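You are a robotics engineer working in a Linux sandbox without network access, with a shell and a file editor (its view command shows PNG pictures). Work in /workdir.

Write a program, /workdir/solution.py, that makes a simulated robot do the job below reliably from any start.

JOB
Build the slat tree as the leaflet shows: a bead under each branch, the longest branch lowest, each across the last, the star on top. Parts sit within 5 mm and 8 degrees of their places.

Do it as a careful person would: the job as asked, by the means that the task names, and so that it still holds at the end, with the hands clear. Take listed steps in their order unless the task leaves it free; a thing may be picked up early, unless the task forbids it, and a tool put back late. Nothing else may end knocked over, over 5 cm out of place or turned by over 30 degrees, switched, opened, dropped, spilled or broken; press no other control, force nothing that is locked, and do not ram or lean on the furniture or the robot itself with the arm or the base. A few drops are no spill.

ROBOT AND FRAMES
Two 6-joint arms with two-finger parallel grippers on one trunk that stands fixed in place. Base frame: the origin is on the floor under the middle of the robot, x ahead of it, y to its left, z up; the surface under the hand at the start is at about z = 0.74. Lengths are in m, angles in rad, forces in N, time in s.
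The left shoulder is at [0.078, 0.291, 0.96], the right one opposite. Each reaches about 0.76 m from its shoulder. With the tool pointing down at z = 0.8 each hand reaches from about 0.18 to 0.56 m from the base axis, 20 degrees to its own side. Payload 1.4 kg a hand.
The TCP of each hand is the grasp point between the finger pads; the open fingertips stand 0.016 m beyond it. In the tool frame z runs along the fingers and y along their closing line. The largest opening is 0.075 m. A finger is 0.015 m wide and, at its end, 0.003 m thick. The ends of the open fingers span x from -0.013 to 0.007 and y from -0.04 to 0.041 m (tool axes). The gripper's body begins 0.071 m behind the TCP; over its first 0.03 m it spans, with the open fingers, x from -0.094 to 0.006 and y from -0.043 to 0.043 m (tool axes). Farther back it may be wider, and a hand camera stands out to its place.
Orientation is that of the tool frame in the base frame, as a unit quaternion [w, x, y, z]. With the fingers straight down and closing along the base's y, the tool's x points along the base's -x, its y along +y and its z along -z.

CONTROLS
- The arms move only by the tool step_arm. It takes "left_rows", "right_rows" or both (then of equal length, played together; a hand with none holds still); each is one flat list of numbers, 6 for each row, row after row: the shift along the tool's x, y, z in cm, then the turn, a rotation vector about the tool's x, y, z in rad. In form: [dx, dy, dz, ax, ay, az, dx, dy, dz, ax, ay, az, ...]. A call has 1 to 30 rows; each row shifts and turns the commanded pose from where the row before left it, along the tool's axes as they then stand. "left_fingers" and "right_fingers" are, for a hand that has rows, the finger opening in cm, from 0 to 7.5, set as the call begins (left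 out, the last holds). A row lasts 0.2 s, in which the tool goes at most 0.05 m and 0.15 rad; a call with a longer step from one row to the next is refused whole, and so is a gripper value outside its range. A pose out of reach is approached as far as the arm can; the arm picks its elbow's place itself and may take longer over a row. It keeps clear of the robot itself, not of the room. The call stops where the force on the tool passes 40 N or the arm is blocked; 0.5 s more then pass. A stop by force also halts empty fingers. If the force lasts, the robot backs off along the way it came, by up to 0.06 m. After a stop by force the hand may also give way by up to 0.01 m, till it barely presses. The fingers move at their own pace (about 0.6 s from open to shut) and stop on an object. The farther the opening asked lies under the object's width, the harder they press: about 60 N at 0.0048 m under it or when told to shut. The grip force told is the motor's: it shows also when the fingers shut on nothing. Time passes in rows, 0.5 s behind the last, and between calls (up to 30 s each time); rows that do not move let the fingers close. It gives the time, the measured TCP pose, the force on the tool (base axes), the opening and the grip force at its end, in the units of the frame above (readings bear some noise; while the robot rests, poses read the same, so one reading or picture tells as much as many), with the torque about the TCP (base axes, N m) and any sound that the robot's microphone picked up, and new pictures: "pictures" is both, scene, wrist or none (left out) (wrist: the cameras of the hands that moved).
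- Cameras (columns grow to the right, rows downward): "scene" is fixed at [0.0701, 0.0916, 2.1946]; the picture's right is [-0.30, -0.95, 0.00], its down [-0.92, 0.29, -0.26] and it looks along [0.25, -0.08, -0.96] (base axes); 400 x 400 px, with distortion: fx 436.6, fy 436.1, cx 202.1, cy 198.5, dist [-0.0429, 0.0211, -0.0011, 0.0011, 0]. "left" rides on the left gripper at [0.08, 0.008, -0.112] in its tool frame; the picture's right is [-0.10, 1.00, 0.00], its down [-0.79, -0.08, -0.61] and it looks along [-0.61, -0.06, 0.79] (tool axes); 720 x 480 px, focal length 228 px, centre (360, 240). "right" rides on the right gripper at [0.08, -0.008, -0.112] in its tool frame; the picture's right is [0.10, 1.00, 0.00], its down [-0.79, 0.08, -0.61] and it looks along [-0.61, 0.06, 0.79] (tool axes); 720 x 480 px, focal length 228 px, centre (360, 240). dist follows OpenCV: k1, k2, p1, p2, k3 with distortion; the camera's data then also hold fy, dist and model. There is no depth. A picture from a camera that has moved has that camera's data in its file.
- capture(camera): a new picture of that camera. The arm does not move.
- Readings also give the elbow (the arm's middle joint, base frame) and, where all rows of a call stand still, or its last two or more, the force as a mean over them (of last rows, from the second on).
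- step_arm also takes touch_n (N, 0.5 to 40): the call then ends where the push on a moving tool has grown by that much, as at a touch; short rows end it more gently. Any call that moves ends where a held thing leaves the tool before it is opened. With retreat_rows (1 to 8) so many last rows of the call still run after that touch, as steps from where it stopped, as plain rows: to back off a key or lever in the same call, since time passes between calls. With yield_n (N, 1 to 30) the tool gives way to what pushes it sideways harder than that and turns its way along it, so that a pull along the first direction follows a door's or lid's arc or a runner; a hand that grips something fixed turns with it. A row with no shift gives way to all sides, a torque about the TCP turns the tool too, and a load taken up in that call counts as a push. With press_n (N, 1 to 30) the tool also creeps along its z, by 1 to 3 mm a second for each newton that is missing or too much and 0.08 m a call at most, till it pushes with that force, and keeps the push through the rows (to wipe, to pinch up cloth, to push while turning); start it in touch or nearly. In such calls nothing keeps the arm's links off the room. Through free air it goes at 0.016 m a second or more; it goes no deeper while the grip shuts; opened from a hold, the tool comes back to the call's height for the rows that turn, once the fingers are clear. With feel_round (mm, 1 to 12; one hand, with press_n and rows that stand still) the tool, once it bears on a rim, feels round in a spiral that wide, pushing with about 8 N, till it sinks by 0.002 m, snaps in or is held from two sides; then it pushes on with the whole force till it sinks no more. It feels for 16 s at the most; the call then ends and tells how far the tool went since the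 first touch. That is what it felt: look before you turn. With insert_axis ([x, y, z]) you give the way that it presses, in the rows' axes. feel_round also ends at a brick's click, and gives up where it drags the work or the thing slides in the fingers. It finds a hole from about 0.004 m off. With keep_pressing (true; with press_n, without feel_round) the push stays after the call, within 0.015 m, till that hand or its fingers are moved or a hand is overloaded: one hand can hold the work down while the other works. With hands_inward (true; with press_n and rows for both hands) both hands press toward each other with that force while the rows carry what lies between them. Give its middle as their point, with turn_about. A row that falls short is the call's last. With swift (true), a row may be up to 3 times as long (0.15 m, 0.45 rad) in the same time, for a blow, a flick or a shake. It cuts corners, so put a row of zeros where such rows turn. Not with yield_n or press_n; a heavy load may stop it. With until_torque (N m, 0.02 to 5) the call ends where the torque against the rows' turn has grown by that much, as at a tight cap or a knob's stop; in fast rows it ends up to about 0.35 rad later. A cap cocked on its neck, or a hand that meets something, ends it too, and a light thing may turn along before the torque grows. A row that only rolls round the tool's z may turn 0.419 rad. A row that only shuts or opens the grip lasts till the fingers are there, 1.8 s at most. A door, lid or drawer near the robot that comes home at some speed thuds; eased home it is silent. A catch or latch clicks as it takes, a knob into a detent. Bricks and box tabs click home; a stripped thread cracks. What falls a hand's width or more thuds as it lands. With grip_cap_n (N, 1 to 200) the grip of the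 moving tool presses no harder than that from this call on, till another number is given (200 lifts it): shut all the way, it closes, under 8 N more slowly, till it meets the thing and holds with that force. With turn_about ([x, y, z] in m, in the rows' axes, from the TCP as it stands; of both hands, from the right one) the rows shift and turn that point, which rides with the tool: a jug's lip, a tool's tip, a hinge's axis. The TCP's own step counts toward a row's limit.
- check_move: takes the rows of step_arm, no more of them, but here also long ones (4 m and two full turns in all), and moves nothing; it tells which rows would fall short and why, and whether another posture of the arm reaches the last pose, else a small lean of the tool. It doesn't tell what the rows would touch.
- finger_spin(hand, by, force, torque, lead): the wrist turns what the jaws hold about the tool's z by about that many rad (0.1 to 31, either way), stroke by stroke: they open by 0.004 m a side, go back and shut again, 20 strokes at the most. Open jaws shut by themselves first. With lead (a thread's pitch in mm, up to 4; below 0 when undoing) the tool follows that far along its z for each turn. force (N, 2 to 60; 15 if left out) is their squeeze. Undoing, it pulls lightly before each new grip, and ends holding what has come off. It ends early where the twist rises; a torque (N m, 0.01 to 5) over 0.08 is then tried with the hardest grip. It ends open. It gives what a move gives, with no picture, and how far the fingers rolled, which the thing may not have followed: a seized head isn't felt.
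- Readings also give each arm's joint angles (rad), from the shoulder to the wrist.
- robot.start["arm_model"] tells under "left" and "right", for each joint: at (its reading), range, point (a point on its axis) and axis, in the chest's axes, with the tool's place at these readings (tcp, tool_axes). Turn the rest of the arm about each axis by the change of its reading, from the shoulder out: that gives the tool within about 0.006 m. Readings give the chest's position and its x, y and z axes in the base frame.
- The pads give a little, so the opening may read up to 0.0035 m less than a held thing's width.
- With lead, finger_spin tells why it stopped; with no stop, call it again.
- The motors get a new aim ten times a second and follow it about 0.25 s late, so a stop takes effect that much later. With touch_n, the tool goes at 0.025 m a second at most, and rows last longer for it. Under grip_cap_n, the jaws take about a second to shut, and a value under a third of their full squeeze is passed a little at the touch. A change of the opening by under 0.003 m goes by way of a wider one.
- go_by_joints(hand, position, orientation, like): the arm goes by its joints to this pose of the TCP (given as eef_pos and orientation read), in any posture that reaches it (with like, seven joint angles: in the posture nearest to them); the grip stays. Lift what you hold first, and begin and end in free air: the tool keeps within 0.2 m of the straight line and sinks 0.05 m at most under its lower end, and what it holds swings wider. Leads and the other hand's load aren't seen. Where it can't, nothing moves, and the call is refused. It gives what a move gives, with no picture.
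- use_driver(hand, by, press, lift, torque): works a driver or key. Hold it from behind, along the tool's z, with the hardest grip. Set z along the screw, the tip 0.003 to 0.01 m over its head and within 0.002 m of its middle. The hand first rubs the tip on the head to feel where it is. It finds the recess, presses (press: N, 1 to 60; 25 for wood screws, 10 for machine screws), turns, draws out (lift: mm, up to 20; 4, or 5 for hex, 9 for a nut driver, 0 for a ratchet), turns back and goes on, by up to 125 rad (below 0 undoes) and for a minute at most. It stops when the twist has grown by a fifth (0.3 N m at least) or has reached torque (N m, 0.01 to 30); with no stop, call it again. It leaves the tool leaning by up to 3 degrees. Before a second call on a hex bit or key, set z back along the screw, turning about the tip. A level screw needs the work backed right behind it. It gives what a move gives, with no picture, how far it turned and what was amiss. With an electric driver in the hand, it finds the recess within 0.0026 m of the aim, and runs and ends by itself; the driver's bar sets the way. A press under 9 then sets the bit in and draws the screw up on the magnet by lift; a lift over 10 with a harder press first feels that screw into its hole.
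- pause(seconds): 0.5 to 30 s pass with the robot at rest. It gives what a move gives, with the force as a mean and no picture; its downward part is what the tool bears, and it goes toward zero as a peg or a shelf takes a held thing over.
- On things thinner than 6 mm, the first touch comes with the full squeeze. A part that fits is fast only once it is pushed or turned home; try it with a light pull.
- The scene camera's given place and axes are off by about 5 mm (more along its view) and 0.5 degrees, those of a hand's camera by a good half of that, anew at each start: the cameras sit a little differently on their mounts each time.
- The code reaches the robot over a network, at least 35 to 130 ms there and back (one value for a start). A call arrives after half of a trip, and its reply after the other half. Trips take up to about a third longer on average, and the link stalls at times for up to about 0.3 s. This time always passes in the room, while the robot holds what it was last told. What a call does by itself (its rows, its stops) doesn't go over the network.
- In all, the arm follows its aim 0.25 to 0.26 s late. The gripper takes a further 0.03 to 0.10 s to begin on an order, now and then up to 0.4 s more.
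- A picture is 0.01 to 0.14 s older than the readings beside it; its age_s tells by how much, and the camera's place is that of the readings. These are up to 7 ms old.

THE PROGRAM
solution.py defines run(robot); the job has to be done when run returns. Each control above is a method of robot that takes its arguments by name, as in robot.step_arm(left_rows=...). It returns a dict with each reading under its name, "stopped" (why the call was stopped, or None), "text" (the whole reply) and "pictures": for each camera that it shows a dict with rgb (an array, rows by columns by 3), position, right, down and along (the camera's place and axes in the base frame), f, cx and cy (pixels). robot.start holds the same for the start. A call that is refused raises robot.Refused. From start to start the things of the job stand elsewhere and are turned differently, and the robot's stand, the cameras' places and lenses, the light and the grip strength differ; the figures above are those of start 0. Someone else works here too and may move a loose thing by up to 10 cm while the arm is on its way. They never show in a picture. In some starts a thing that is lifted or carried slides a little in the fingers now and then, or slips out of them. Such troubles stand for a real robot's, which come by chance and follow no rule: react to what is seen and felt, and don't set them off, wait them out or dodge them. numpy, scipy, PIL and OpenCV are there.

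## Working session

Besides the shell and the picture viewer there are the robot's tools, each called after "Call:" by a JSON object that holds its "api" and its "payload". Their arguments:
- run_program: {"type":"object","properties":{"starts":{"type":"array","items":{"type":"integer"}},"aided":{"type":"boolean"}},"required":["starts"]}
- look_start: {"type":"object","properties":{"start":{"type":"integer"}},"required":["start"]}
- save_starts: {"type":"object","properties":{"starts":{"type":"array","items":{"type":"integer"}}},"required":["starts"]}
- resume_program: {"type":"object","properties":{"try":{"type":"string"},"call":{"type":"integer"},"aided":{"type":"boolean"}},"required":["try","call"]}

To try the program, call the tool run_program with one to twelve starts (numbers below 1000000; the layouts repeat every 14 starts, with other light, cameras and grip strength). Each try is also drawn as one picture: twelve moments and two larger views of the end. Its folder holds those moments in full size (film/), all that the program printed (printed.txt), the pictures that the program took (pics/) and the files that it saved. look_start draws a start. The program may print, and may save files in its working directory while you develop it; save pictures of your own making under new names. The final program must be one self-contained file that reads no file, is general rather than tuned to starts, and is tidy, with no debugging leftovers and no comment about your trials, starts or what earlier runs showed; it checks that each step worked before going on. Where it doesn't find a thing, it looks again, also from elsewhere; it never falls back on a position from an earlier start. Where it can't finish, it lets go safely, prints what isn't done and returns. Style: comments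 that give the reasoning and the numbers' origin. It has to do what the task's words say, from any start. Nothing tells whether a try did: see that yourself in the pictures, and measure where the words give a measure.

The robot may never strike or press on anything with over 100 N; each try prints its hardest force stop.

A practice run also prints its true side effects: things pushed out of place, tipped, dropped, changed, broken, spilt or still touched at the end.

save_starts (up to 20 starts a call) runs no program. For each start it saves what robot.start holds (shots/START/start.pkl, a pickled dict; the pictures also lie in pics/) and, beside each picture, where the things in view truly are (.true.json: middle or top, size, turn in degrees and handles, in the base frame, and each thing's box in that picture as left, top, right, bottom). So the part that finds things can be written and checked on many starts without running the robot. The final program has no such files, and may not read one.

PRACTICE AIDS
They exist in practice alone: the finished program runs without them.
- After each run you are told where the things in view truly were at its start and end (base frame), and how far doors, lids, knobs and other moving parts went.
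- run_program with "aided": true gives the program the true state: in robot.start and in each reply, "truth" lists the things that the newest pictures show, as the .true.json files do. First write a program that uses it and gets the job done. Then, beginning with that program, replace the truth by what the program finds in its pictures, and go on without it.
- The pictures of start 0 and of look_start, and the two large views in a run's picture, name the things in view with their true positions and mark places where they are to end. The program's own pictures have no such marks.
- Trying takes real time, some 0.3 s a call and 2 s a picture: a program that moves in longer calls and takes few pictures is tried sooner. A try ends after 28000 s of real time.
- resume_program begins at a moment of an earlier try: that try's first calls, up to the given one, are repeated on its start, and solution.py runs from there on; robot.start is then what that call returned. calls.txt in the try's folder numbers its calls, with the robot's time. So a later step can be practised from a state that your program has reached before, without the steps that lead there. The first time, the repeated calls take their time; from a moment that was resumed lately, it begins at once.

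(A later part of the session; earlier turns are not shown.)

```bash
cd /workdir; cat src/b_parts.py src/g_plan.py
```

```text
# ---------------------------------------------------------------- the kit
# All sizes are the kit's own, in m, measured in close pictures of its parts.

TABLE_Z = 0.74
TRAY_HALF, TRAY_FLOOR, TRAY_RIM = (0.153, 0.133), 0.004, 0.014
STAND_RADIUS, STAND_HEIGHT, STAND_DEPTH = 0.0625, 0.036, 0.028
TRUNK_LENGTH, TRUNK_WIDTH = 0.237, 0.010
BEAD_WIDTH, BEAD_HEIGHT = 0.027, 0.016
BRANCH_WIDTH, BRANCH_HEIGHT, BRANCH_POINT = 0.024, 0.012, 0.011
BRANCH_LENGTHS = (0.180, 0.158, 0.136, 0.114, 0.092, 0.070, 0.048)
STAR_HEIGHT, STAR_WIDTH = 0.062, 0.014


class Shape:
    """A part's form about its middle, z up as in the finished tree.

    rims: level rings on its top, as (corners, colour inside). rests: the ways in
    which it can lie, as (turn, height of the middle), the usual one first.
    period: the turn about z after which it looks the same.
    """

    def __init__(self, kind, solids, width=0.0, height=0.0, rests=(), period=0.0, rims=(), length=0.0):
        self.kind, self.solids, self.width, self.height = kind, solids, width, height
        self.rests, self.period, self.rims, self.length = rests, period, rims, length
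        self.corners = np.vstack([s.corners for s in solids])
        self.dots = np.vstack([s.dots for s in solids])
        self.name = f"{length * 1000:.0f} mm branch" if kind == "branch" else kind

    def pieces(self, T):
        return [(solid, T) for solid in self.solids]

    @cached_property
    def core(self):
        """The shape less 3 mm all round: free even where the part is measured to lie against something."""
        return Shape(self.kind, [Solid(self.corners * (1 - 0.003 / abs(self.corners).max(0)))])


def square(side, z):
    return box((-side / 2, side / 2), (-side / 2, side / 2), [z])


def branch_shape(length):
    x, y, z = length / 2, BRANCH_WIDTH / 2, BRANCH_HEIGHT / 2
    slat = Solid(box((-x, x), [0], (-z, z)), box((BRANCH_POINT - x, x - BRANCH_POINT), (-y, y), (-z, z)))
    return Shape("branch", [slat], BRANCH_WIDTH, BRANCH_HEIGHT, [(np.eye(3), z), (rot_x(90 * DEG), y)],
                 math.pi, [(square(0.0105, z), "dark")], length)


def star_solids():
    """Five points (radii 29 and 14 mm, 33 mm up) on a round socket (24 mm wide, 18 mm high)."""
    foot = -STAR_HEIGHT / 2
    kite = np.array([[r * math.sin(a), y, r * math.cos(a)] for y in (-STAR_WIDTH / 2, STAR_WIDTH / 2)
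                     for r, a in ((0.029, 0), (0.014, 36 * DEG), (0.014, -36 * DEG), (0, 0))])
    points = [Solid(kite @ rot_y(72 * DEG * k) + (foot + 0.033) * UP) for k in range(5)]
    return points + [Solid(circle(0.012, foot), circle(0.012, foot + 0.018))]


STAND = Shape("stand", [Solid(*(circle(STAND_RADIUS, z * STAND_HEIGHT) for z in (-0.5, 0.5)))],
              2 * STAND_RADIUS, STAND_HEIGHT, [(np.eye(3), STAND_HEIGHT / 2)], math.pi / 2,
              [(circle(0.0603, STAND_HEIGHT / 2, 48), "light"), (square(0.0105, STAND_HEIGHT / 2 - 0.001), "dark")])
# Both ends of the trunk taper to half its width over their last 4 mm.
TRUNK = Shape("trunk", [Solid(*(square(side * TRUNK_WIDTH, end * (TRUNK_LENGTH / 2 - back))
                                for end in (-1, 1) for side, back in ((0.5, 0), (1, 0.004))))],
              TRUNK_WIDTH, TRUNK_LENGTH, [(rot_y(90 * DEG), TRUNK_WIDTH / 2)], math.pi / 2)
BEAD = Shape("bead", [Solid(*(circle(math.sqrt(BEAD_WIDTH ** 2 / 4 - z * z), z)
                              for z in np.linspace(-0.5, 0.5, 7) * BEAD_HEIGHT))],
             BEAD_WIDTH, BEAD_HEIGHT, [(np.eye(3), BEAD_HEIGHT / 2), (rot_x(90 * DEG), BEAD_WIDTH / 2)],
             0.0, [(circle(0.0075, BEAD_HEIGHT / 2), "dark")])
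BRANCHES = [branch_shape(length) for length in BRANCH_LENGTHS]
STAR = Shape("star", star_solids(), STAR_WIDTH, STAR_HEIGHT,
             [(np.eye(3), STAR_HEIGHT / 2), (rot_x(96.5 * DEG), 0.0105)], math.pi)
# The leaflet's order: stand, trunk, then a bead and a branch seven times, then the star.
STACK = [shape for branch in BRANCHES for shape in (BEAD, branch)] + [STAR]
KIT = [STAND, TRUNK] + STACK


class Estimate:
    """A pose that a fit may change: a first guess, and how far off it may be (rad, m, own axes).

    With a parent (the hand that holds a part, the trunk that bears it) it rides on that.
    """

    parent = None

    def expect(self, local, spread=np.zeros(6)):
        self.guess, self.spread, self.x = local, np.array(spread, float), np.zeros(6)
        self.update()
        return self

    def update(self):
        self.local = self.guess @ nudge(self.x * self.spread)

    @property
    def T(self):
        return self.parent.T @ self.local if self.parent else self.local

    def levers(self):
        """For each estimate that it depends on, how that one's numbers move it."""
        return {self: twists(self.T) * self.spread, **(self.parent.levers() if self.parent else {})}


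class Part(Estimate):
    def __init__(self, shape, local, parent=None):
        self.shape, self.parent = shape, parent
        self.lay_at = []  # the poses from which it was taken
        self.expect(local)

    def attach(self, parent):
        T, self.parent = self.T, parent
        self.expect(inv(parent.T) @ T if parent else T)

    def loosen(self, shift, turn, rise=0.0, tilt=0.0):
        """Let a fit move it: level shift, turn about the vertical, rise and tilt."""
        vertical = np.arange(3) == abs(self.T[2, :3]).argmax()
        spread = np.r_[np.where(vertical, turn, tilt), np.where(vertical, rise, shift)]
        spread[2] *= self.shape.period > 0
        return self.expect(self.local, spread)

    @property
    def xy(self):
        return self.T[:2, 3]

    def pieces(self):
        return self.shape.pieces(self.T)


# ---------------------------------------------------------------- planning

PAD = np.array([-0.002, 0, 0.008])  # the middle of the pads' last 15 mm, in tool axes
FLOOR_GAP = 0.002  # under the fingertips at a grip
LIFT = 0.016  # straight up from the table: clears a tray's rim
ARRIVAL, HOVER = 0.02, 0.007  # between a part and the tip or hole, when it arrives and when it is lined up
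RELEASE, RETREAT = 0.012, 0.045  # how far the fingers open, and then draw back, at the tree
MAX_DROP = 0.072  # a part may slide down the trunk's last bit: from under a hand's width it lands softly
LEANS = np.array([-40, -28, -15, 0, 15, 28, 36, 42, 47, 52, 58, 64]) * DEG


def pinches(shape, T):
    """Where two fingers can hold a part: middle, closing line (its own axes) and width."""
    x, y, z = np.eye(3)
    if shape is BEAD:
        level = math.atan2(T[2, 0], -T[2, 1])
        turns = np.arange(0, 180, 15) * DEG if abs(T[2, 2]) > 0.97 else [level]
        return [(0 * z, rot_z(turn) @ x, BEAD_WIDTH) for turn in turns]
    if shape is STAR:  # on its faces, or on its two side points
        return [(0.004 * z, y, STAR_WIDTH), (0.011 * z, x, 0.055)]
    if shape is TRUNK:
        return [(along * z, line, TRUNK_WIDTH) for along in np.linspace(-0.04, 0.04, 5) for line in (x, y)]
    # Held 28 mm from its hole, a branch keeps the trunk clear of the gripper's body.
    end = shape.length / 2 - BRANCH_POINT - 0.006
    return [(side * along * x, y, BRANCH_WIDTH) for along in {min(end, 0.028), min(end, 0.05), end} for side in (-1, 1)]


def symmetries(shape):
    """The turns that leave a part looking the same."""
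    flips = [np.eye(3)] if shape is STAR else [np.eye(3), rot_x(math.pi)]
    return [pose(rot_z(turn) @ flip) for flip in flips for turn in np.arange(0, 6.28, shape.period or 15 * DEG)]


def raised(T, by):
    return shifted(T, by * UP)


def backed(tool, by):
    return shifted(tool, -by * tool[:3, 2])


def lean_of(tool):
    return math.atan2(-tool[2, 0], -tool[2, 2])


def strain(arm, *tools):
    """A cost that grows as these poses near the arm's limits (infinite beyond them) or poses that have failed."""
    cost = 0
    for tool in tools:
        room = arm.motors_for(tool)[1]
        if room < 0.025:
            return math.inf
        failures = sum(norm((tool - T) * [0.1, 0.1, 0.1, 1]) < 0.025 for T in arm.failed)  # 25 mm or 10 degrees
        cost = max(cost, 0.08 / room + 0.3 * failures)
    return cost


class Grip:
    """A way for an arm to hold a part; local is the part's pose in tool axes."""

    def __init__(self, arm, shape, local, width, cost=0.0):
        self.arm, self.shape, self.local, self.width, self.cost = arm, shape, local, width, cost

    def tool(self, T):
        return T @ inv(self.local)

    def rise(self, T):
        """How much higher the fingers have to be to clear what the part lies on; infinite if the camera is too low."""
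        tool, floor = self.tool(T), apply(T, self.shape.corners)[:, 2].min()
        rise = max(0, floor + FLOOR_GAP - lowest(finger_pieces(tool, self.width + 0.01)))
        return rise if lowest(body_pieces(tool)) + rise > TABLE_Z + TRAY_FLOOR + 0.004 else math.inf

    def squeeze(self, opening):
        """A cost for fingers that pass the part closely."""
        return 40 * max(0, self.width + 0.02 - opening)

    def approach(self, T):
        """The tool's poses on its way to the part, the grip last."""
        tool = raised(self.tool(T), min(self.rise(T), 0.004))
        return [backed(raised(tool, LIFT), 0.04 if self.shape is STAR else 0.025), raised(tool, LIFT), tool]

    def opening(self, T, room):
        """The widest opening with which the hand gets at the part past its neighbours, or None."""
        way = self.approach(T)
        if (strain(self.arm, *way) < math.inf and room.clear(self.arm.links(way[-1]), 0.015)
                and room.clear(finger_pieces(way[-1], self.width), 0.0015)  # or they would pinch a tray's rim too
                and all(room.clear(body_pieces(tool), 0.006) for tool in way[::-1])):
            for spare in (0.022, 0.015, 0.009):
                opening = min(self.width + spare, OPEN)
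                if all(room.clear(finger_pieces(tool, opening), margin)
                       for tool, margin in zip(way[::-1], (spare / 6, spare / 6, 0.006))):
                    return opening
        return None


def grips(arms, shape, T):
    """All grips on a part at this pose that are in reach and keep the hand off the floor."""
    found = []
    for (middle, line, width), sign in product(pinches(shape, T), (-1, 1)):
        across = sign * T[:3, :3] @ line
        if abs(across[2]) > 0.5:
            continue
        level = rot_z(math.atan2(-across[0], across[1])) @ rot_x(math.asin(across[2]))
        for lean in LEANS:
            R = level @ hand_axes(0, lean)
            tool = pose(R, apply(T, middle) - R @ PAD)
            costs = {arm: strain(arm, tool) for arm in arms}
            rise = Grip(None, shape, inv(tool) @ T, width).rise(T) if min(costs.values()) < math.inf else math.inf
            if rise < 0.008:  # half of the pads' length
                found += [Grip(arm, shape, inv(raised(tool, rise)) @ T, width, cost + 10 * norm(middle) + 10 * width)
                          for arm, cost in costs.items() if cost < math.inf]
    return found


class Seat:
    """A part's place in the tree: its poses there, and how far it slides along the trunk to get there."""

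    def __init__(self, base, shape, height, slide, turns):
        self.base, self.shape, self.slide = base, shape, slide
        self.locals = [pose(rot_z(turn), height * UP) @ S for turn in turns for S in symmetries(shape)]
        self.known = {}

    def pose(self, local, above=0.0):
        return self.base.T @ raised(local, above)

    def fill(self, part, local):
        """Let a part ride on the seat's base. Trunk and holes have about 0.6 mm of play, which allows some 2 degrees."""
        play = [0.02, 0.02, 0.02, 0.002, 0.002, 0.001] if self.shape is TRUNK else [0.015, 0.015, 0.03, 4e-4, 4e-4, 7e-4]
        part.parent = self.base
        return part.expect(pose(rot_z(yaw_of(local)), local[:3, 3]), play)

    def recall(self, method, grip, local, *more):
        """Many grips end in the same hand pose; each of these is worked out only once."""
        key = method, grip.arm, *grip.tool(local).round(3).flat
            self.known[key] = method(grip, local, *more)

    def strain(self, grip, local):
        """The cost of reaching the seat with this grip; infinite where it can't."""
        high, low = (grip.tool(self.pose(local, above)) for above in (self.slide + ARRIVAL, 0))
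        between_fingers = self.shape.kind == "branch" and grip.local[2, 3] < PAD[2]
        if between_fingers or low[2, 2] > 0.3 or lean_of(low) < 0:
            return math.inf
        return strain(grip.arm, high, low, backed(low, RETREAT))

    def drop(self, grip, local, room):
        """How far above the seat the hand has to let go; infinite where that is too far."""
        reached = math.inf
        for above in np.linspace(self.slide + HOVER, 0, 2 + int(self.slide / 0.008)):
            tool = grip.tool(self.pose(local, above))
            fingers = finger_pieces(tool, grip.width + RELEASE)
            rest = body_pieces(tool) + hand_pieces(backed(tool, RETREAT), grip.width + RELEASE) + grip.arm.links(tool)
            if not (room.clear(fingers, 0.0005) and room.clear(rest, 0.004) and lowest(rest) > TABLE_Z + 0.01):
                break
            reached = above
        allowed = 0 if self.shape in (TRUNK, STAR) else min(max(self.slide - 0.025, 0), MAX_DROP)
        return reached if reached <= allowed else math.inf


Plan = namedtuple("Plan", "cost part grip goal")


def cheapest(plans):
    return min(filter(None, plans), key=lambda plan: plan.cost, default=None)


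def first(plans):
    return next(filter(None, plans), None)


def plan_mount(rig, part, T, seat, held=None):
    """The best way to take the part from pose T into the tree, or None; the goal is its pose on the seat's base."""
    room = rig.room(part)
    options = []
    for grip, local in product([held] if held else grips(rig.arms, part.shape, T), seat.locals):
        cost = seat.recall(seat.strain, grip, local)
        if cost < (2.0 if held else 1.0):  # leaves some degrees for lining up
            options.append((grip.cost + cost + abs(lean_of(grip.tool(seat.pose(local))) - 45 * DEG), grip, local))
    openings, best = {held: OPEN}, Plan(math.inf, part, None, None)
    for cost, grip, local in sorted(options, key=lambda option: option[0]):
        if cost > best.cost - 0.2:
            break
        if openings.get(grip, True):
            cost += 3 * seat.recall(seat.drop, grip, local, room)
            if cost < best.cost and grip not in openings:
                openings[grip] = grip.opening(T, room)
            if openings.get(grip):
                best = cheapest([best, Plan(cost + grip.squeeze(openings[grip]), part, grip, local)])
    return best if best.grip else None


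def open_grips(arms, shape, T, room):
    """The grips that get past the neighbours, each with its cost, about the cheapest first."""
    for grip in sorted(grips(arms, shape, T), key=lambda grip: grip.cost):
        opening = grip.opening(T, room)
        if opening:
            yield grip, grip.cost + grip.squeeze(opening)


def free_poses(rig, part):
    """Poses to put a part down in, with either side up: random ones clear of the other things, at last where it lay."""
    scene, shape, random = rig.scene, part.shape, np.random.default_rng(0)
    stand = scene.all(STAND)[0]
    rooms = rig.room(part), rig.room(part, stand)
    flips = [S for S in symmetries(shape) if S[0, 0] > 0.999]
    for n in range(3000):
        # On the stand's rim a bead lies high enough for a flat grip, which takes it all down the trunk.
        high = shape is BEAD and n % 2
        xy = stand.xy + 0.044 * rot_z(random.uniform(0, 6.28))[:2, 0] if high else random.uniform((0.25, -0.5), (0.62, 0.5))
        T = lying(shape, n % 2 if shape is STAR else 0, random.uniform(0, 6.28), xy, scene.floor(xy, shape))
        if scene.on_table(xy) and rooms[high].clear(shape.pieces(T), 0.015):
            yield [T @ S for S in flips]
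    yield [T for T in part.lay_at if part.parent and rooms[0].clear(shape.core.pieces(T), 0)]


def plan_shift(rig, part, T, seat, held=None):
    """The best way to put the part down at a goal from which either hand can mount it (if there is a seat), or None."""
    def put_downs():
        for goals in free_poses(rig, part) if takes else ():
            options = [Plan(cost + strain(grip.arm, grip.tool(goal)) + norm(goal[:2, 3] - T[:2, 3]), part, grip, goal)
                       for (grip, cost), goal in product(takes, goals) if grip.tool(goal)[2, 2] < 0]
            for plan in sorted(options, key=lambda plan: plan.cost)[:3]:
                opening = plan.grip.rise(plan.goal) < 0.004 and plan.grip.opening(plan.goal, room)
                if opening:
                    yield plan._replace(cost=plan.cost + plan.grip.squeeze(opening))
                    break

    room = rig.room(part)
    takes = [(held, 0)] if held else list(islice(open_grips(rig.arms, part.shape, T, room), 24))
    if not seat:
        return first(put_downs())
    pairs = ((plan, plan_mount(rig, part, plan.goal, seat)) for plan in islice(put_downs(), 80))
    return cheapest(islice((plan._replace(cost=plan.cost + onward.cost) for plan, onward in pairs if onward), 6))


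def perch(tool):
    """Where the fingertips wait before and after a push."""
    return backed(raised(tool, HOVER), ARRIVAL)


def tips(arms, shape, T, point, sink):
    """Poses, as grips, that set a corner of the shut fingertips at a point, or into a hole there; the best first."""
    found = []
    for yaw, lean, roll in product(np.arange(0, 360, 15) * DEG, np.arange(25, 61, 5) * DEG, np.arange(0, 360, 20) * DEG):
        R = hand_axes(yaw, lean) @ rot_z(roll)
        corner, *sides = FINGER_LINE[[3, 1, 4] if R[2, 0] < 0 else [4, 3, 5]] * [1, 0, 1] @ R.T
        slope = min((side - corner)[2] / norm(side - corner) for side in sides)
        if slope > 0.33:
            tool = pose(R, point - corner - sink * 0.007 * slope * UP)  # in a hole it sinks by about 7 mm times this sine
            found += [Grip(arm, shape, inv(tool) @ T, 0, strain(arm, tool, perch(tool)) - 3 * slope) for arm in arms]
    return sorted((tip for tip in found if tip.cost < math.inf), key=lambda tip: tip.cost)


def passable(tip, way, room, margin=0.002):
    """A part's poses on a way, as far as the shut hand can follow them, and come and leave there."""
    def free(T):
        return all(strain(tip.arm, tool) < math.inf and lowest(body_pieces(tool)) > TABLE_Z + 0.014
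                   and room.clear(finger_pieces(tool, SHUT), margin)
                   and room.clear(body_pieces(tool) + tip.arm.links(tool), 0.006)
                   for tool in (tip.tool(T), perch(tip.tool(T))))

    return list(takewhile(free, way))


def drag_gap(shape, T, room):
    """The distance that a pushed part's core keeps from other things: 8 mm, or less if it starts near them."""
    return np.clip(room.clearance(shape.core.pieces(T)) - 0.002, 0, 0.008)


def drag_way(rig, shape, T, room, longest):
    """The poses on the best free way over the table to a place where the part can be gripped."""
    gap = drag_gap(shape, T, room)
    queue, tried, best = [(0, [(0, 0)])], set(), []
    while queue and queue[0][0] < longest:
        length, cells = heapq.heappop(queue)
        if cells[-1] not in tried:
            tried.add(cells[-1])
            way = [shifted(T, rot_z(yaw_of(T)) @ [*cell, 0] * 0.012) for cell in cells]
            if length and not (rig.scene.on_table(way[-1][:2, 3], 0) and room.clear(shape.core.pieces(way[-1]), gap)):
                continue
            for _, cost in islice(open_grips(rig.arms, shape, way[-1], room), 3 * (length > 0.02)):
                if length + 0.1 * max(0, cost - 1.1) < longest:  # an easy grip is worth some centimetres more
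                    longest, best = length + 0.1 * max(0, cost - 1.1), way
            for step in product((-1, 0, 1), repeat=2):
                heapq.heappush(queue, (length + 0.012 * norm(step), cells + [tuple(np.add(cells[-1], step))]))
    return best


def plan_drag(rig, part):
    """For a part that no hand can grip: a pull by its hole toward a better place (the goal is its way), or None."""
    shape, T, room = part.shape, part.T, rig.room(part)
    hooks = tips(rig.arms, shape, T, T[:3, 3] + shape.height / 2 * UP, True) if shape.rims and abs(T[2, 2]) > 0.9 else []
    margins = 0.002, -0.001  # if need be, the fingers use the millimetre by which a rim is taken too thick
    hooks = [hook for hook in hooks if passable(hook, [T], room, margins[-1])]
    way = drag_way(rig, shape, T, room, 0.6)[:22] if hooks else []  # over 0.25 m, it turns by a few degrees only
    best = Plan(0, part, None, [T])
    for margin, hook in product(margins, hooks):
        if passable(hook, way[len(best.goal):][:1], room, margin):
            best = max(best, Plan(hook.cost, part, hook, passable(hook, way, room, margin)), key=lambda plan: len(plan.goal))
    return best if best.grip else None


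def plan_push(rig, part, spot, ahead, shift):
    """A push that comes at a slat's side along ahead and shifts this spot on its middle line, or None."""
    T, room, itself = part.T, rig.room(part), Room([part])
    for behind in (0.014, 0.02, 0.026):  # a leaning finger meets the top edge some 10 mm before its tip would
        way = [T] + between(T, shifted(T, shift + (behind - 0.01) * ahead), 0.012)
        for tip in tips(rig.arms, part.shape, T, spot - (part.shape.width / 2 + behind) * ahead, False):
            if itself.clear(hand_pieces(tip.tool(T), SHUT), 0.002) and len(passable(tip, way, room)) == len(way):
                return Plan(tip.cost, part, tip, way)
    return None


def plan_turn(rig, part):
    """For a long part that can't be dragged either: a push at one end that swings it to a better place, or None."""
    shape, T, room = part.shape, part.T, rig.room(part)
    half = T[:3, 2] * TRUNK_LENGTH / 2 if shape is TRUNK else T[:3, 0] * shape.length / 2
    gap, itself = drag_gap(shape, T, room), Room([part])
    for angle, end in product(np.array([35, -35, 25, -25, 15, -15]) * DEG, (half, -half) if half.any() else ()):
        # Pushed three quarters of the way out, a slat turns about a point halfway out on its other side.
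        spot, pivot = T[:3, 3] + 0.75 * end, T[:3, 3] - 0.5 * end
        swings = [pose(rot_z(share * angle), pivot) @ pose(p=-pivot) for share in np.linspace(0.2, 1, 5)]
        if all(room.clear(shape.core.pieces(S @ T), gap) for S in swings) and drag_way(rig, shape, swings[-1] @ T, room, 0.1):
            plan = plan_push(rig, part, spot, np.sign(angle) * np.cross(UP, end) / norm(end), apply(swings[-1], spot) - spot)
            if plan:
                return plan
    return None


def plan_topple(rig, part):
    """For a branch that has come to stand on its edge: a push near its top that lays it flat, or None."""
    shape, T, room = part.shape, part.T, rig.room(part)
    sides = (T[:3, 2], -T[:3, 2]) if shape.kind == "branch" and abs(T[2, 2]) < 0.5 else ()
    return first(plan_push(rig, part, T[:3, 3] + BRANCH_WIDTH / 4 * (UP + side), side, 0.02 * side)
                 for side in sorted(sides, key=lambda side: -room.clearance(shape.pieces(shifted(T, BRANCH_WIDTH * side)))))
```

```bash
cd /workdir; cat src/e_scene.py src/f_move.py
```

```text
# ---------------------------------------------------------------- the table

def wall(a, b, thickness, height):
    return Solid(*(box((x - thickness / 2, x + thickness / 2), (y - thickness / 2, y + thickness / 2), (0, height))
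                   for x, y, _ in (a, b)))


def ring(corners):
    return list(zip(corners, np.roll(corners, -1, axis=0)))


def dotted(corners, count):
    return np.vstack([np.linspace(a, b, count, endpoint=False) for a, b in ring(corners)]).round(5)


def tray_corners(grow, z):
    return np.c_[np.add(TRAY_HALF, grow) * [[1, 1], [-1, 1], [-1, -1], [1, -1]], [z] * 4]


# A tray's rim is 4 mm thick, and its place is known to 1 mm. It shows edges from its inner
# foot to its outer top; 5 mm beyond these, the tray's floor and the table are plain.
TRAY = Shape("tray", [wall(a, b, 0.006, TRAY_RIM) for a, b in ring(tray_corners(0, 0))])
TRAY_EDGES, TRAY_PLAIN = (np.vstack([dotted(tray_corners(*line), 12) for line in lines])
                          for lines in (((-0.0055, 0.004), (0.001, 0.014)), ((-0.0105, 0.004), (0.006, 0.016))))
# The leaflet's board is 0.42 m wide and 0.265 m high and leans back on an easel.
BOARD_CORNERS = np.array([[0, 0.21, 0], [0.153, 0.21, 0.265], [0.153, -0.21, 0.265], [0, -0.21, 0]])
BOARD = Shape("leaflet", [Solid(BOARD_CORNERS, BOARD_CORNERS * [0, 1, 0] + [0.193, 0, 0])])
CELL = 0.003  # of the plan views
PLAN = np.dstack(np.meshgrid(np.arange(0.05, 1.05, CELL), np.arange(-0.8, 0.8, CELL)))


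class EdgeMap:
    """Finds the grey fixtures: only where their edges truly are do all pictures have edges."""

    def __init__(self, views):
        self.edges = {}
        for view in views:
            light = np.log(cv2.GaussianBlur(view.maps[..., 0], (0, 0), 1.0) + 10)
            self.edges[view] = np.where(view.cover(view.robot(), 3), np.nan, ramp(np.hypot(*np.gradient(light)), 0.015, 0.08))

    def at(self, points):
        """The pictures' mean edge strength at a table of points; nearer views count more."""
        total, weights = 0, 3.0
        for view, edges in self.edges.items():
            values = cv2.remap(edges, np.float32(view.project(points)), None, cv2.INTER_LINEAR, borderValue=math.nan)
            weight = np.isfinite(values) / (((points - view.eye) ** 2).sum(2) + 0.05)
            total, weights = total + weight * np.nan_to_num(values), weights + weight
        return np.float32(total / weights)

    def sharpen(self, tray):
        """A tray's best pose within 9 mm and 1.5 degrees of this one."""
        poses = [tray @ pose(rot_z(turn * DEG / 2), [x / 1000, y / 1000, 0])
                 for x, y, turn in product(range(-9, 10), range(-9, 10), range(-3, 4))]
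        edges, plain = (self.at(np.array([apply(T, points) for T in poses])) for points in (TRAY_EDGES, TRAY_PLAIN))
        return poses[(edges - plain).mean(1).argmax()]

    def find(self, points, yaws, count):
        """The best poses on the table for points on a thing's edges."""
        pad, (rows, columns) = 100, PLAN.shape[:2]
        levels = {z: np.pad(self.at(np.insert(PLAN, 2, TABLE_Z + z, axis=2)), pad) for z in set(points[:, 2])}
        best, best_yaw = np.zeros((rows, columns)), np.zeros((rows, columns))
        for yaw in yaws:
            cells = pad + np.round(points @ rot_z(yaw).T / CELL).astype(int)
            score = sum(levels[z][j:j + rows, i:i + columns] for (i, j, _), z in zip(cells, points[:, 2])) / len(points)
            best_yaw[score > best] = yaw
            best = np.maximum(best, score)
        found = []
        while len(found) < count and best.max() > 0.3:
            at = np.unravel_index(best.argmax(), best.shape)
            found.append(pose(rot_z(best_yaw[at]), [*PLAN[at], TABLE_Z]))
            best[np.linalg.norm(PLAN - PLAN[at], axis=2) < 0.26] = 0
        return found


def seek_tree(views, tree):
    """The stand's pose, within 12 cm and 20 degrees of the last, that puts the tree's parts on their colours."""
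    def scores(turn):
        move, total = stand @ pose(rot_z(turn)) @ inv(stand), 0
        for view, part in product(views, tree):
            dots = part.shape.dots
            points = apply(move @ part.T, 0.85 * dots[::1 + len(dots) // 40]) + shifts[:, None]
            colours = cv2.remap(view.maps, np.float32(view.project(points)), None, cv2.INTER_LINEAR)
            total = total + likeness(part.shape.kind, colours).mean(1)
        return total

    stand, turns = tree[0].T, np.arange(-20, 21, 10) * DEG
    shifts = box(np.arange(-0.12, 0.12, 0.003), np.arange(-0.12, 0.12, 0.003), [0])
    table = np.array([scores(turn) - 0.1 * abs(turn) for turn in turns])
    turn, shift = np.unravel_index(table.argmax(), table.shape)
    return shifted(stand @ pose(rot_z(turns[turn])), shifts[shift])


class Scene:
    """What is known of the things on the table."""

    def __init__(self):
        self.parts, self.trays, self.fixtures, self.area = [], [], [], None
        self.lost_at = []  # places where parts went out of sight

    @property
    def things(self):
        return self.parts + self.fixtures

    def all(self, shape):
        return [part for part in self.parts if part.shape is shape]

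    def missing(self):
        return [shape for shape in dict.fromkeys(KIT) if len(self.all(shape)) < KIT.count(shape)]

    def chart(self, views, arms):
        """Find the things and both arms' errors together, from views in many postures."""
        for reach in (10, 5, 3, 2):
            fingers = [trace_fingers(view, reach) for view in views[:6]]
            fit(fingers, arms + views)
        # At first, two views may show a thing 10 cm apart. So the things that can't be mixed
        # up come first, and the beads last, when the arms are nearly calibrated.
        self.gather(views, arms, fingers, [STAND, TRUNK, STAR], 0.15)
        self.gather(views, arms, fingers, [STAND, TRUNK, STAR] + BRANCHES, 0.06)
        for part in self.gather(views, arms, fingers, KIT, 0.02):
            self.admit(part, views)
        for reach in (3, 2):
            self.refine(views, arms, fingers, reach, 0.003)
        edges = EdgeMap(views)
        self.trays = edges.find(TRAY_EDGES, np.arange(-90, 90) * DEG, 2)
        self.refine(views, arms, fingers, 2, 0.0004)
        self.trays = [edges.sharpen(T) for T in self.trays]
        self.fixtures = [Part(TRAY, T) for T in self.trays]
        self.fixtures += [Part(BOARD, T) for T in edges.find(dotted(BOARD_CORNERS, 6), np.arange(-60, 61) * DEG, 1)]
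        self.area = hull_of(np.vstack([apply(thing.T, thing.shape.corners)[:, :2] for thing in self.things]))
        self.fixtures.append(Part(CHEST, np.eye(4)))

    def gather(self, views, arms, fingers, shapes, gate):
        """Take sightings within a gate for one part, and fit the arms to that; gives the best borne out parts first."""
        spots = {}
        for score, new, view in sorted(((*seen, view) for view in views for seen in sightings(view, shapes)),
                                       key=lambda sighting: -sighting[0]):
            pixel = view.project(new.T[:3, 3])
            near = [p for p in spots if p.shape is new.shape and norm(p.xy - new.xy) < gate]
            part = min(near, key=lambda p: norm(p.xy - new.xy)) if near else self.lay(new).loosen(0.1, 0, 0.003)
            spots.setdefault(part, []).append((score, view, np.array([pixel, pixel])))
        for noise in (15, 6, 2.5, 1):
            marks = [(score, Marks(view, part, np.zeros((2, 3)), pixels, np.eye(2), noise))
                     for part, seen in spots.items() for score, view, pixels in seen]
            fit(fingers + [m for _, m in marks], arms + views + list(spots))
        return sorted(spots, key=lambda part: -sum((score - 0.5) * m.hits().sum() for score, m in marks if m.thing is part))

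    def best_turn(self, part, views):
        """Fit a loose part, stand and star from several turns; gives how well its outline and its hole agree."""
        results, T = [], part.T
        for turn in np.arange(0, part.shape.period - 0.01, 22.5 * DEG) if part.shape in (STAND, STAR) else [0]:
            part.expect(pose(rot_z(turn) @ T[:3, :3], T[:3, 3])).loosen(0.005, 0.3, 0.003)
            marks = match(views, [part], self.things, [part], (4, 3, 2, 2))
            hole = [m for m in marks if m.kind == "dark"]
            results.append((agreement(marks, part)[0] * borne_out(marks, part), agreement(hole, part)[0], part.T))
        score, hole, T = max(results, key=lambda result: result[0] + result[1])
        part.expect(T)
        return score, hole

    def admit(self, part, views):
        """Add a part if the kit lacks it and the views bear it out."""
        if part.shape in self.missing() and all(norm(p.T[:3, 3] - part.T[:3, 3]) > 0.02 for p in self.parts):
            score, hole = self.best_turn(part, views)
            if score > 0.5 and (hole > 0.5 or part.shape is not BEAD):  # a ball is no bead
                self.parts.append(part)

    def notice(self, view, tree):
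        """Forget loose parts that are plainly gone from a view, and add missing ones that it shows."""
        for part in [p for p in self.parts if p not in tree and not p.parent and norm(p.T[:3, 3] - view.eye) < 0.4]:
            score, size = agreement(trace(view, part, self.things, 3), part)
            if score < 0.08 and size > 15:
                LOG('GONE', part.shape.name, part.xy, score, size)
                self.parts.remove(part)
        for score, part in sorted(sightings(view, self.missing(), self.parts, True), key=lambda sighting: -sighting[0]):
            if self.on_table(part.xy, -0.15):
                self.admit(self.lay(part), [view])
                LOG('sighted', part.shape.name, score, part in self.parts, part.T[:3, 3] * 1e3, yaw_of(part.T) / DEG, part.T[2, :3])

    def refine(self, views, arms, fingers, reach, rise):
        marks = [m for view in views for part in self.parts for m in trace(view, part, self.things, reach)]
        fit(fingers + marks, arms + views + [self.lay(part).loosen(0.02, 0.3, rise) for part in self.parts], 4)

    def on_table(self, xy, margin=0.02):
        """Between the things that lay there at first, there surely is table."""
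        return cv2.pointPolygonTest(self.area, tuple(map(float, xy)), True) > margin

    def floor(self, xy, shape):
        """The height of what a part of this shape lies on at this place."""
        for stand in self.all(STAND):
            if shape is not STAND and norm(xy - stand.xy) < STAND_RADIUS:
                return stand.T[2, 3] + STAND_HEIGHT / 2
        if not self.trays:
            return TABLE_Z + TRAY_FLOOR / 2
        on_tray = any((abs(apply(inv(tray), np.r_[xy, 0])[:2]) < TRAY_HALF).all() for tray in self.trays)
        return TABLE_Z + TRAY_FLOOR * on_tray

    def lay(self, part):
        """Put a part's pose level on the floor, in the way of lying that is nearest to it."""
        R = part.T[:3, :3]
        rest = min(range(len(part.shape.rests)), key=lambda k: norm(R[2] - part.shape.rests[k][0][2]))
        yaw = yaw_of(R @ part.shape.rests[rest][0].T)
        return part.expect(lying(part.shape, rest, yaw, part.xy, self.floor(part.xy, part.shape)))


# ---------------------------------------------------------------- moving

FRICTION_LAG = np.array([1.1, 4.2, 2.5, 11, 9.5, 10]) / 1000  # rad by which each motor trails its aim
LEAD = FRICTION_LAG + [BACKLASH, 0, 0, 0, 0, 0]
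ROW_SHIFT, ROW_TURN = 0.04, 0.12  # four fifths of what a row may go
SHUT, OPEN = 0.0, 0.075
REARMOST = 0.1  # the hand stays ahead of the shoulders: what is behind them was not surveyed
BEARING = 7.5  # N upward; on the way down, friction alone reads as up to 6 N
# Hand poses (x, y, z, yaw toward the middle, lean) that show the whole table and turn every
# joint widely. They stay over the tallest loose part and short of the leaflet.
SURVEY = ((0.30, 0.17, 0.98, 0, 0), (0.37, 0.25, 0.99, 0, 10), (0.29, 0.42, 0.97, 0, 0),
          (0.47, 0.45, 1.00, 20, 20), (0.48, 0.30, 0.97, 70, 5), (0.45, 0.14, 1.00, 80, 40),
          (0.50, 0.15, 1.00, 0, 40), (0.45, 0.14, 0.88, 35, 30), (0.50, 0.33, 0.90, 0, 20),
          (0.36, 0.42, 0.91, -70, 15), (0.26, 0.28, 0.95, 80, 0))


class Room:
    """The obstacles about an arm."""

    def __init__(self, things, pieces=()):
        pieces = [piece for thing in things for piece in thing.pieces()] + list(pieces)
        self.solids = [(solid, inv(T), apply(T, solid.dots)) for solid, T in pieces]
        self.low = np.array([dots.min(0) for _, _, dots in self.solids])
        self.high = np.array([dots.max(0) for _, _, dots in self.solids])

    def clearance(self, pieces, enough=0.02, stop=0.0):
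        """The pieces' least distance from the obstacles, as far as it lies between stop and enough."""
        least = enough
        for solid, T in pieces:
            dots = apply(T, solid.dots)
            gaps = np.maximum(self.low - dots.max(0), dots.min(0) - self.high).max(1)
            for k in np.flatnonzero(gaps < least):
                other, back, its_dots = self.solids[k]
                least = min(least, other.clearance(apply(back, dots)), solid.clearance(apply(inv(T), its_dots)))
                if least < stop:
                    return least
        return least

    def clear(self, pieces, margin):
        return self.clearance(pieces, margin, margin) >= margin


def lowest(pieces):
    return min((solid.corners @ T[2, :3]).min() + T[2, 3] for solid, T in pieces)


def apart(a, b):
    """About how far the hand goes between two postures: each joint's turn times its usual lever."""
    return norm((b - a) * [0.55, 0.45, 0.4, 0.25, 0.2, 0.12])


def joint_line(a, b):
    """Postures from a (left out) to b, the hand going about 12 mm from one to the next."""
    return list(np.linspace(a, b, 2 + int(apart(a, b) / 0.012))[1:])


def route(arm, goal, room, berth):
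    """The corners of a way to a posture that gives everything a berth (less near its ends), or None.

    From both ends, straight legs are tried toward random postures till they meet.
    """
    def free(q):
        margin = min(berth, *(gap + 0.12 * apart(q, end) for end, gap in ends))
        pieces, tool = arm.pieces(q), arm.frames(q)[-1]
        return (lowest(pieces) > TABLE_Z + TRAY_FLOOR + margin and apart(arm.solve(tool)[0], q) < 1e-3
                and tool[0, 3] > REARMOST and arm.body_room(q) > tightest and room.clear(pieces, margin))

    def grow(ways, to):
        way = min(ways, key=lambda way: apart(way[-1], to) + 0.05 * len(way))
        line = joint_line(way[-1], to)
        steps = list(takewhile(free, line))
        if len(steps) < len(line):
            steps = steps[:-2]
        ways.append(way + steps[-1:])
        return ways[-1]

    start, random = arm.now.q, np.random.default_rng(0)
    ends = [(q, min(room.clearance(arm.pieces(q), stop=-1), lowest(arm.pieces(q)) - TABLE_Z - TRAY_FLOOR) - 0.003)
            for q in (start, goal)]
    tightest = min(0, arm.body_room(start), arm.body_room(goal)) - 0.002
    sides = [[start]], [[goal]]
    for n, spread in enumerate(np.linspace(0, 1, 200) ** 0.5 if room.clear(arm.pieces(goal), 0) else ()):
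        via = start + (goal - start) * random.uniform() + 0.7 * spread * (random.normal(size=6) - [0, 1, 0, 0, 0, 0])
        here = grow(sides[n % 2], via.clip(arm.limits[:, 0] + 0.02, arm.limits[:, 1] - 0.02))
        there = grow(sides[1 - n % 2], here[-1])
        if apart(here[-1], there[-1]) < 1e-6:
            rest, corners = (here + there[-2::-1])[::-1 if n % 2 else 1], []
            while len(rest) > 1:  # leave out needless corners
                rest = rest[next(k for k in range(len(rest) - 1, 0, -1)
                                 if k == 1 or all(map(free, joint_line(rest[0], rest[k])))):]
                corners.append(rest[0])
            return corners
    return None


class Rig:
    """Moves both arms by their true, calibrated poses, and takes their pictures."""

    def __init__(self, robot):
        self.robot, self.scene = robot, Scene()
        self.arms = [Arm(name, robot.start) for name in ("left", "right")]

    def other(self, arm):
        return self.arms[arm is self.arms[0]]

    def read(self, reply):
        for arm in self.arms:
            arm.now = Posture(arm, reply, arm.now)
            arm.now.lag = arm.solve(arm.aim)[0] - arm.now.q

    def play(self, ways, fingers=None, **options):
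        """One call through these postures for each arm. Each joint is aimed ahead by its friction and backlash."""
        aims = {arm: arm.aim for arm in ways}
        for arm, way in ways.items():
            rows, last = [], arm.now.q
            for q in way:
                arm.heading, last = np.clip(arm.heading + (q - last) / (FRICTION_LAG / 2 + 0.001), -1, 1), q
                aim = shifted(arm.frames(q + LEAD * arm.heading)[-1], arm.trim)
                step, aims[arm] = inv(aims[arm]) @ aim, aim
                arm.trim *= math.exp(-norm(step[:3, 3]) / 0.25)  # 0.25 m away, it says little
                rows += np.r_[100 * step[:3, 3], rotvec(step[:3, :3])].tolist()
            options[arm.name + "_rows"] = rows or [0.0] * (6 if fingers is None else 24)
            if fingers is not None:
                options[arm.name + "_fingers"] = 100 * min(fingers, OPEN)
        reply = self.robot.step_arm(**options)
        for arm in ways:
            arm.aim = aims[arm]
        self.read(reply)
        LOG('HEARD', reply.get('heard')) if reply.get('heard') else 0
        if reply["stopped"] or any(norm(arm.aim - arm.now.read) > 0.12 or norm((arm.aim - arm.now.read)[:3, 3]) > 0.025
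                                   for arm in ways):
            for arm in ways:
                self.hold_still(arm)
            raise arm.mishap(arm.true_frames(last)[-1], reply["stopped"] or "fell short of its way")
        return reply

    def hold_still(self, arm):
        """At the start or after a stop, only a move to a stated pose tells what is commanded: the one where the tool is."""
        arm.aim, arm.trim = arm.now.read, np.zeros(3)
        x, y, z, w = Rotation.from_matrix(arm.aim[:3, :3]).as_quat()
        self.read(self.robot.go_by_joints(hand=arm.name, position=arm.aim[:3, 3].tolist(),
                                          orientation=[w, x, y, z], like=np.insert(arm.now.q, 2, 0).tolist()))

    def relax(self, arm):
        """Where the tool rests farther off its aim than friction explains, as after a load, aim where it is."""
        off = inv(arm.aim) @ arm.now.read
        if norm(off[:3, 3]) > 0.009 or norm(rotvec(off[:3, :3])) > 0.03:
            self.hold_still(arm)

    def grip(self, arm, opening, force=200):
        self.play({arm: []}, opening, grip_cap_n=force)

    def release(self, arm, opening):
        """Open the fingers, anew if a stop halts them."""
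        arm.held = None
        for _ in range(3):
            with suppress(Mishap):
                self.grip(arm, opening)
                break
        self.relax(arm)

    def follow(self, ways, pace=1.0, fingers=None):
        """Go along finely spaced postures, starting and ending gently."""
        courses = {}
        for arm, way in ways.items():
            way = np.array([arm.now.q, *way])
            tools = [arm.frames(q)[-1] for q in way]
            rows = [max(norm(B[:3, 3] - A[:3, 3]) / ROW_SHIFT, norm(B[:3, :3] - A[:3, :3]) / 2 ** 0.5 / ROW_TURN) + 1e-9
                    for A, B in zip(tools, tools[1:])]
            courses[arm] = way, np.r_[0, np.cumsum(rows)] / pace
        longest = max(rows[-1] for _, rows in courses.values())
        calls = math.ceil(longest / 26)
        count = math.ceil(longest / calls) + min(4, math.ceil(2 * longest))
        speeds = np.minimum(np.minimum(np.arange(count) + 1, np.arange(count)[::-1] + 0.5), 4)
        for call in range(calls):
            shares = (call + np.cumsum(speeds) / speeds.sum()) / calls
            self.play({arm: np.array([np.interp(shares * rows[-1], rows, joint) for joint in way.T]).T
                       for arm, (way, rows) in courses.items()}, fingers)

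    def glide(self, arm, *tools, pace=0.25):
        """Move the tool along straight lines through these poses."""
        way = [arm.motors_for(T) for A, B in zip((arm.tool, *tools), tools) for T in between(A, B, 0.005)]
        if way[-1][1] < 0:
            raise arm.mishap(tools[-1], "can't reach a pose")
        self.follow({arm: [q for q, leeway in way if leeway >= 0]}, pace)

    def correct(self, arm, miss):
        """Learn from a miss in free air: half of it is a steady offset, the rest is chance."""
        arm.trim = np.clip(arm.trim - miss / 2, -0.009, 0.009)

    def settle(self, arm, tool):
        """Take up what friction and sag leave, till the pads are within 1.7 mm of their place and bear on nothing."""
        for left in range(4, -1, -1):
            miss, bears = apply(arm.tool, PAD) - apply(tool, PAD), arm.now.force[2] > BEARING
            LOG('settle', miss * 1e3, arm.now.force)
            if not bears and norm(miss) < (0.0017 if left else 0.004):
                return
            if bears:
                tool = raised(tool, 0.0015)
            else:
                self.correct(arm, miss)
            self.glide(arm, tool)
        raise arm.mishap(tool, "is held up")

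    def room(self, *left_out, more=()):
        left_out = [*left_out, *(arm.held for arm in self.arms)]
        return Room([thing for thing in self.scene.things if thing not in left_out], more)

    def travel(self, arm, tool, fingers=math.nan, may_ask=True):
        """Go to a pose through free air, round whatever is in the way; the other arm may be asked to leave."""
        self.relax(arm)
        if fingers < arm.now.opening - 0.001:  # the way is gone with the narrower opening
            self.grip(arm, fingers)
        for berth, pace, ask in ((0.025, 1, False), (0.012, 0.4, False), (0.012, 0.4, may_ask)):
            if ask:
                self.rest(self.other(arm), may_ask=False)
            corners = route(arm, arm.motors_for(tool)[0], self.room(more=self.other(arm).pieces()), berth)
            if corners:
                break
        else:
            raise arm.mishap(tool, "has no free way")
        for q in corners:
            self.follow({arm: joint_line(arm.now.q, q)}, pace * (0.7 if arm.held else 1.0))
        if fingers > arm.now.opening + 0.001:
            self.grip(arm, fingers)

    def rest(self, arm, may_ask=True):
        self.travel(arm, pose(hand_axes(0, 15 * DEG), [0.3, 0.42 * arm.side, 0.98]), may_ask=may_ask)

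    def arrive(self, arm, way, fingers=math.nan):
        """Travel to the first of these poses; if the other arm is near any of them, it goes to its rest first."""
        room = Room([], self.other(arm).pieces())
        if not all(room.clear(arm.pieces(arm.motors_for(T)[0]), 0.04) for T in way):
            self.rest(self.other(arm))
        self.travel(arm, way[0], fingers)

    def look(self, *arms):
        """A view from each of these hands, at rest."""
        reply = self.play({arm: [] for arm in arms}, pictures="wrist")
        views = [View(arm, reply["pictures"][arm.name], self.other(arm)) for arm in arms]
        for view in views:
            if view.arm.held:
                view.arm.held.parent = view
        return views

    def viewpoints(self, arm, points, hiders, room, distance, slope):
        """Free hand poses that show the points, nearest to that distance and downward slope first."""
        target, options = points.mean(0), []
        for yaw, farther, steeper, up in product(np.arange(-180, 180, 20) * DEG, (0, 0.05, 0.12, 0.2),
                                                 np.array([0, -12, 15]) * DEG, np.array([15, 32, 48]) * DEG):
            # "up" is the target's angle from the fingers' direction; the fingertips are at 30 degrees.
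            R = hand_axes(yaw, math.pi / 2 - slope - steeper - up)
            eye = target - (distance + farther) * (rot_z(yaw) @ rot_y(slope + steeper))[:, 0]
            tool = pose(R, eye - R @ arm.mount[:3, 3])
            q, spare = arm.motors_for(tool)
            if spare > 0.08 and tool[0, 3] > REARMOST + 0.02:
                options.append((8 * farther + 2 * abs(steeper) + 0.3 * norm(q - arm.now.q), q, tool, eye))
        for _, q, tool, eye in sorted(options, key=lambda option: option[0]):
            hand = hand_pieces(tool, OPEN)
            if (lowest(hand) > TABLE_Z + 0.03 and unhidden(eye, points, hiders + hand_pieces(tool, OPEN, False)).mean() > 0.8
                    and room.clear(arm.pieces(q) + hand, 0.03)):
                yield tool

    def survey(self):
        views = [View(arm, self.robot.start["pictures"][arm.name], self.other(arm)) for arm in self.arms]
        for arm in self.arms:
            self.hold_still(arm)
        for n, (x, y, z, yaw, lean) in enumerate(SURVEY):
            goals = {arm: pose(hand_axes(-arm.side * yaw * DEG, lean * DEG), [x, arm.side * y, z]) for arm in self.arms}
            # Open and nearly shut fingers hide different parts of the table.
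            self.follow({arm: joint_line(arm.now.q, arm.motors_for(T)[0]) for arm, T in goals.items()},
                        fingers=OPEN if n % 3 == 1 else 0.01)
            views += self.look(*self.arms)
        self.scene.chart(views, self.arms)
```

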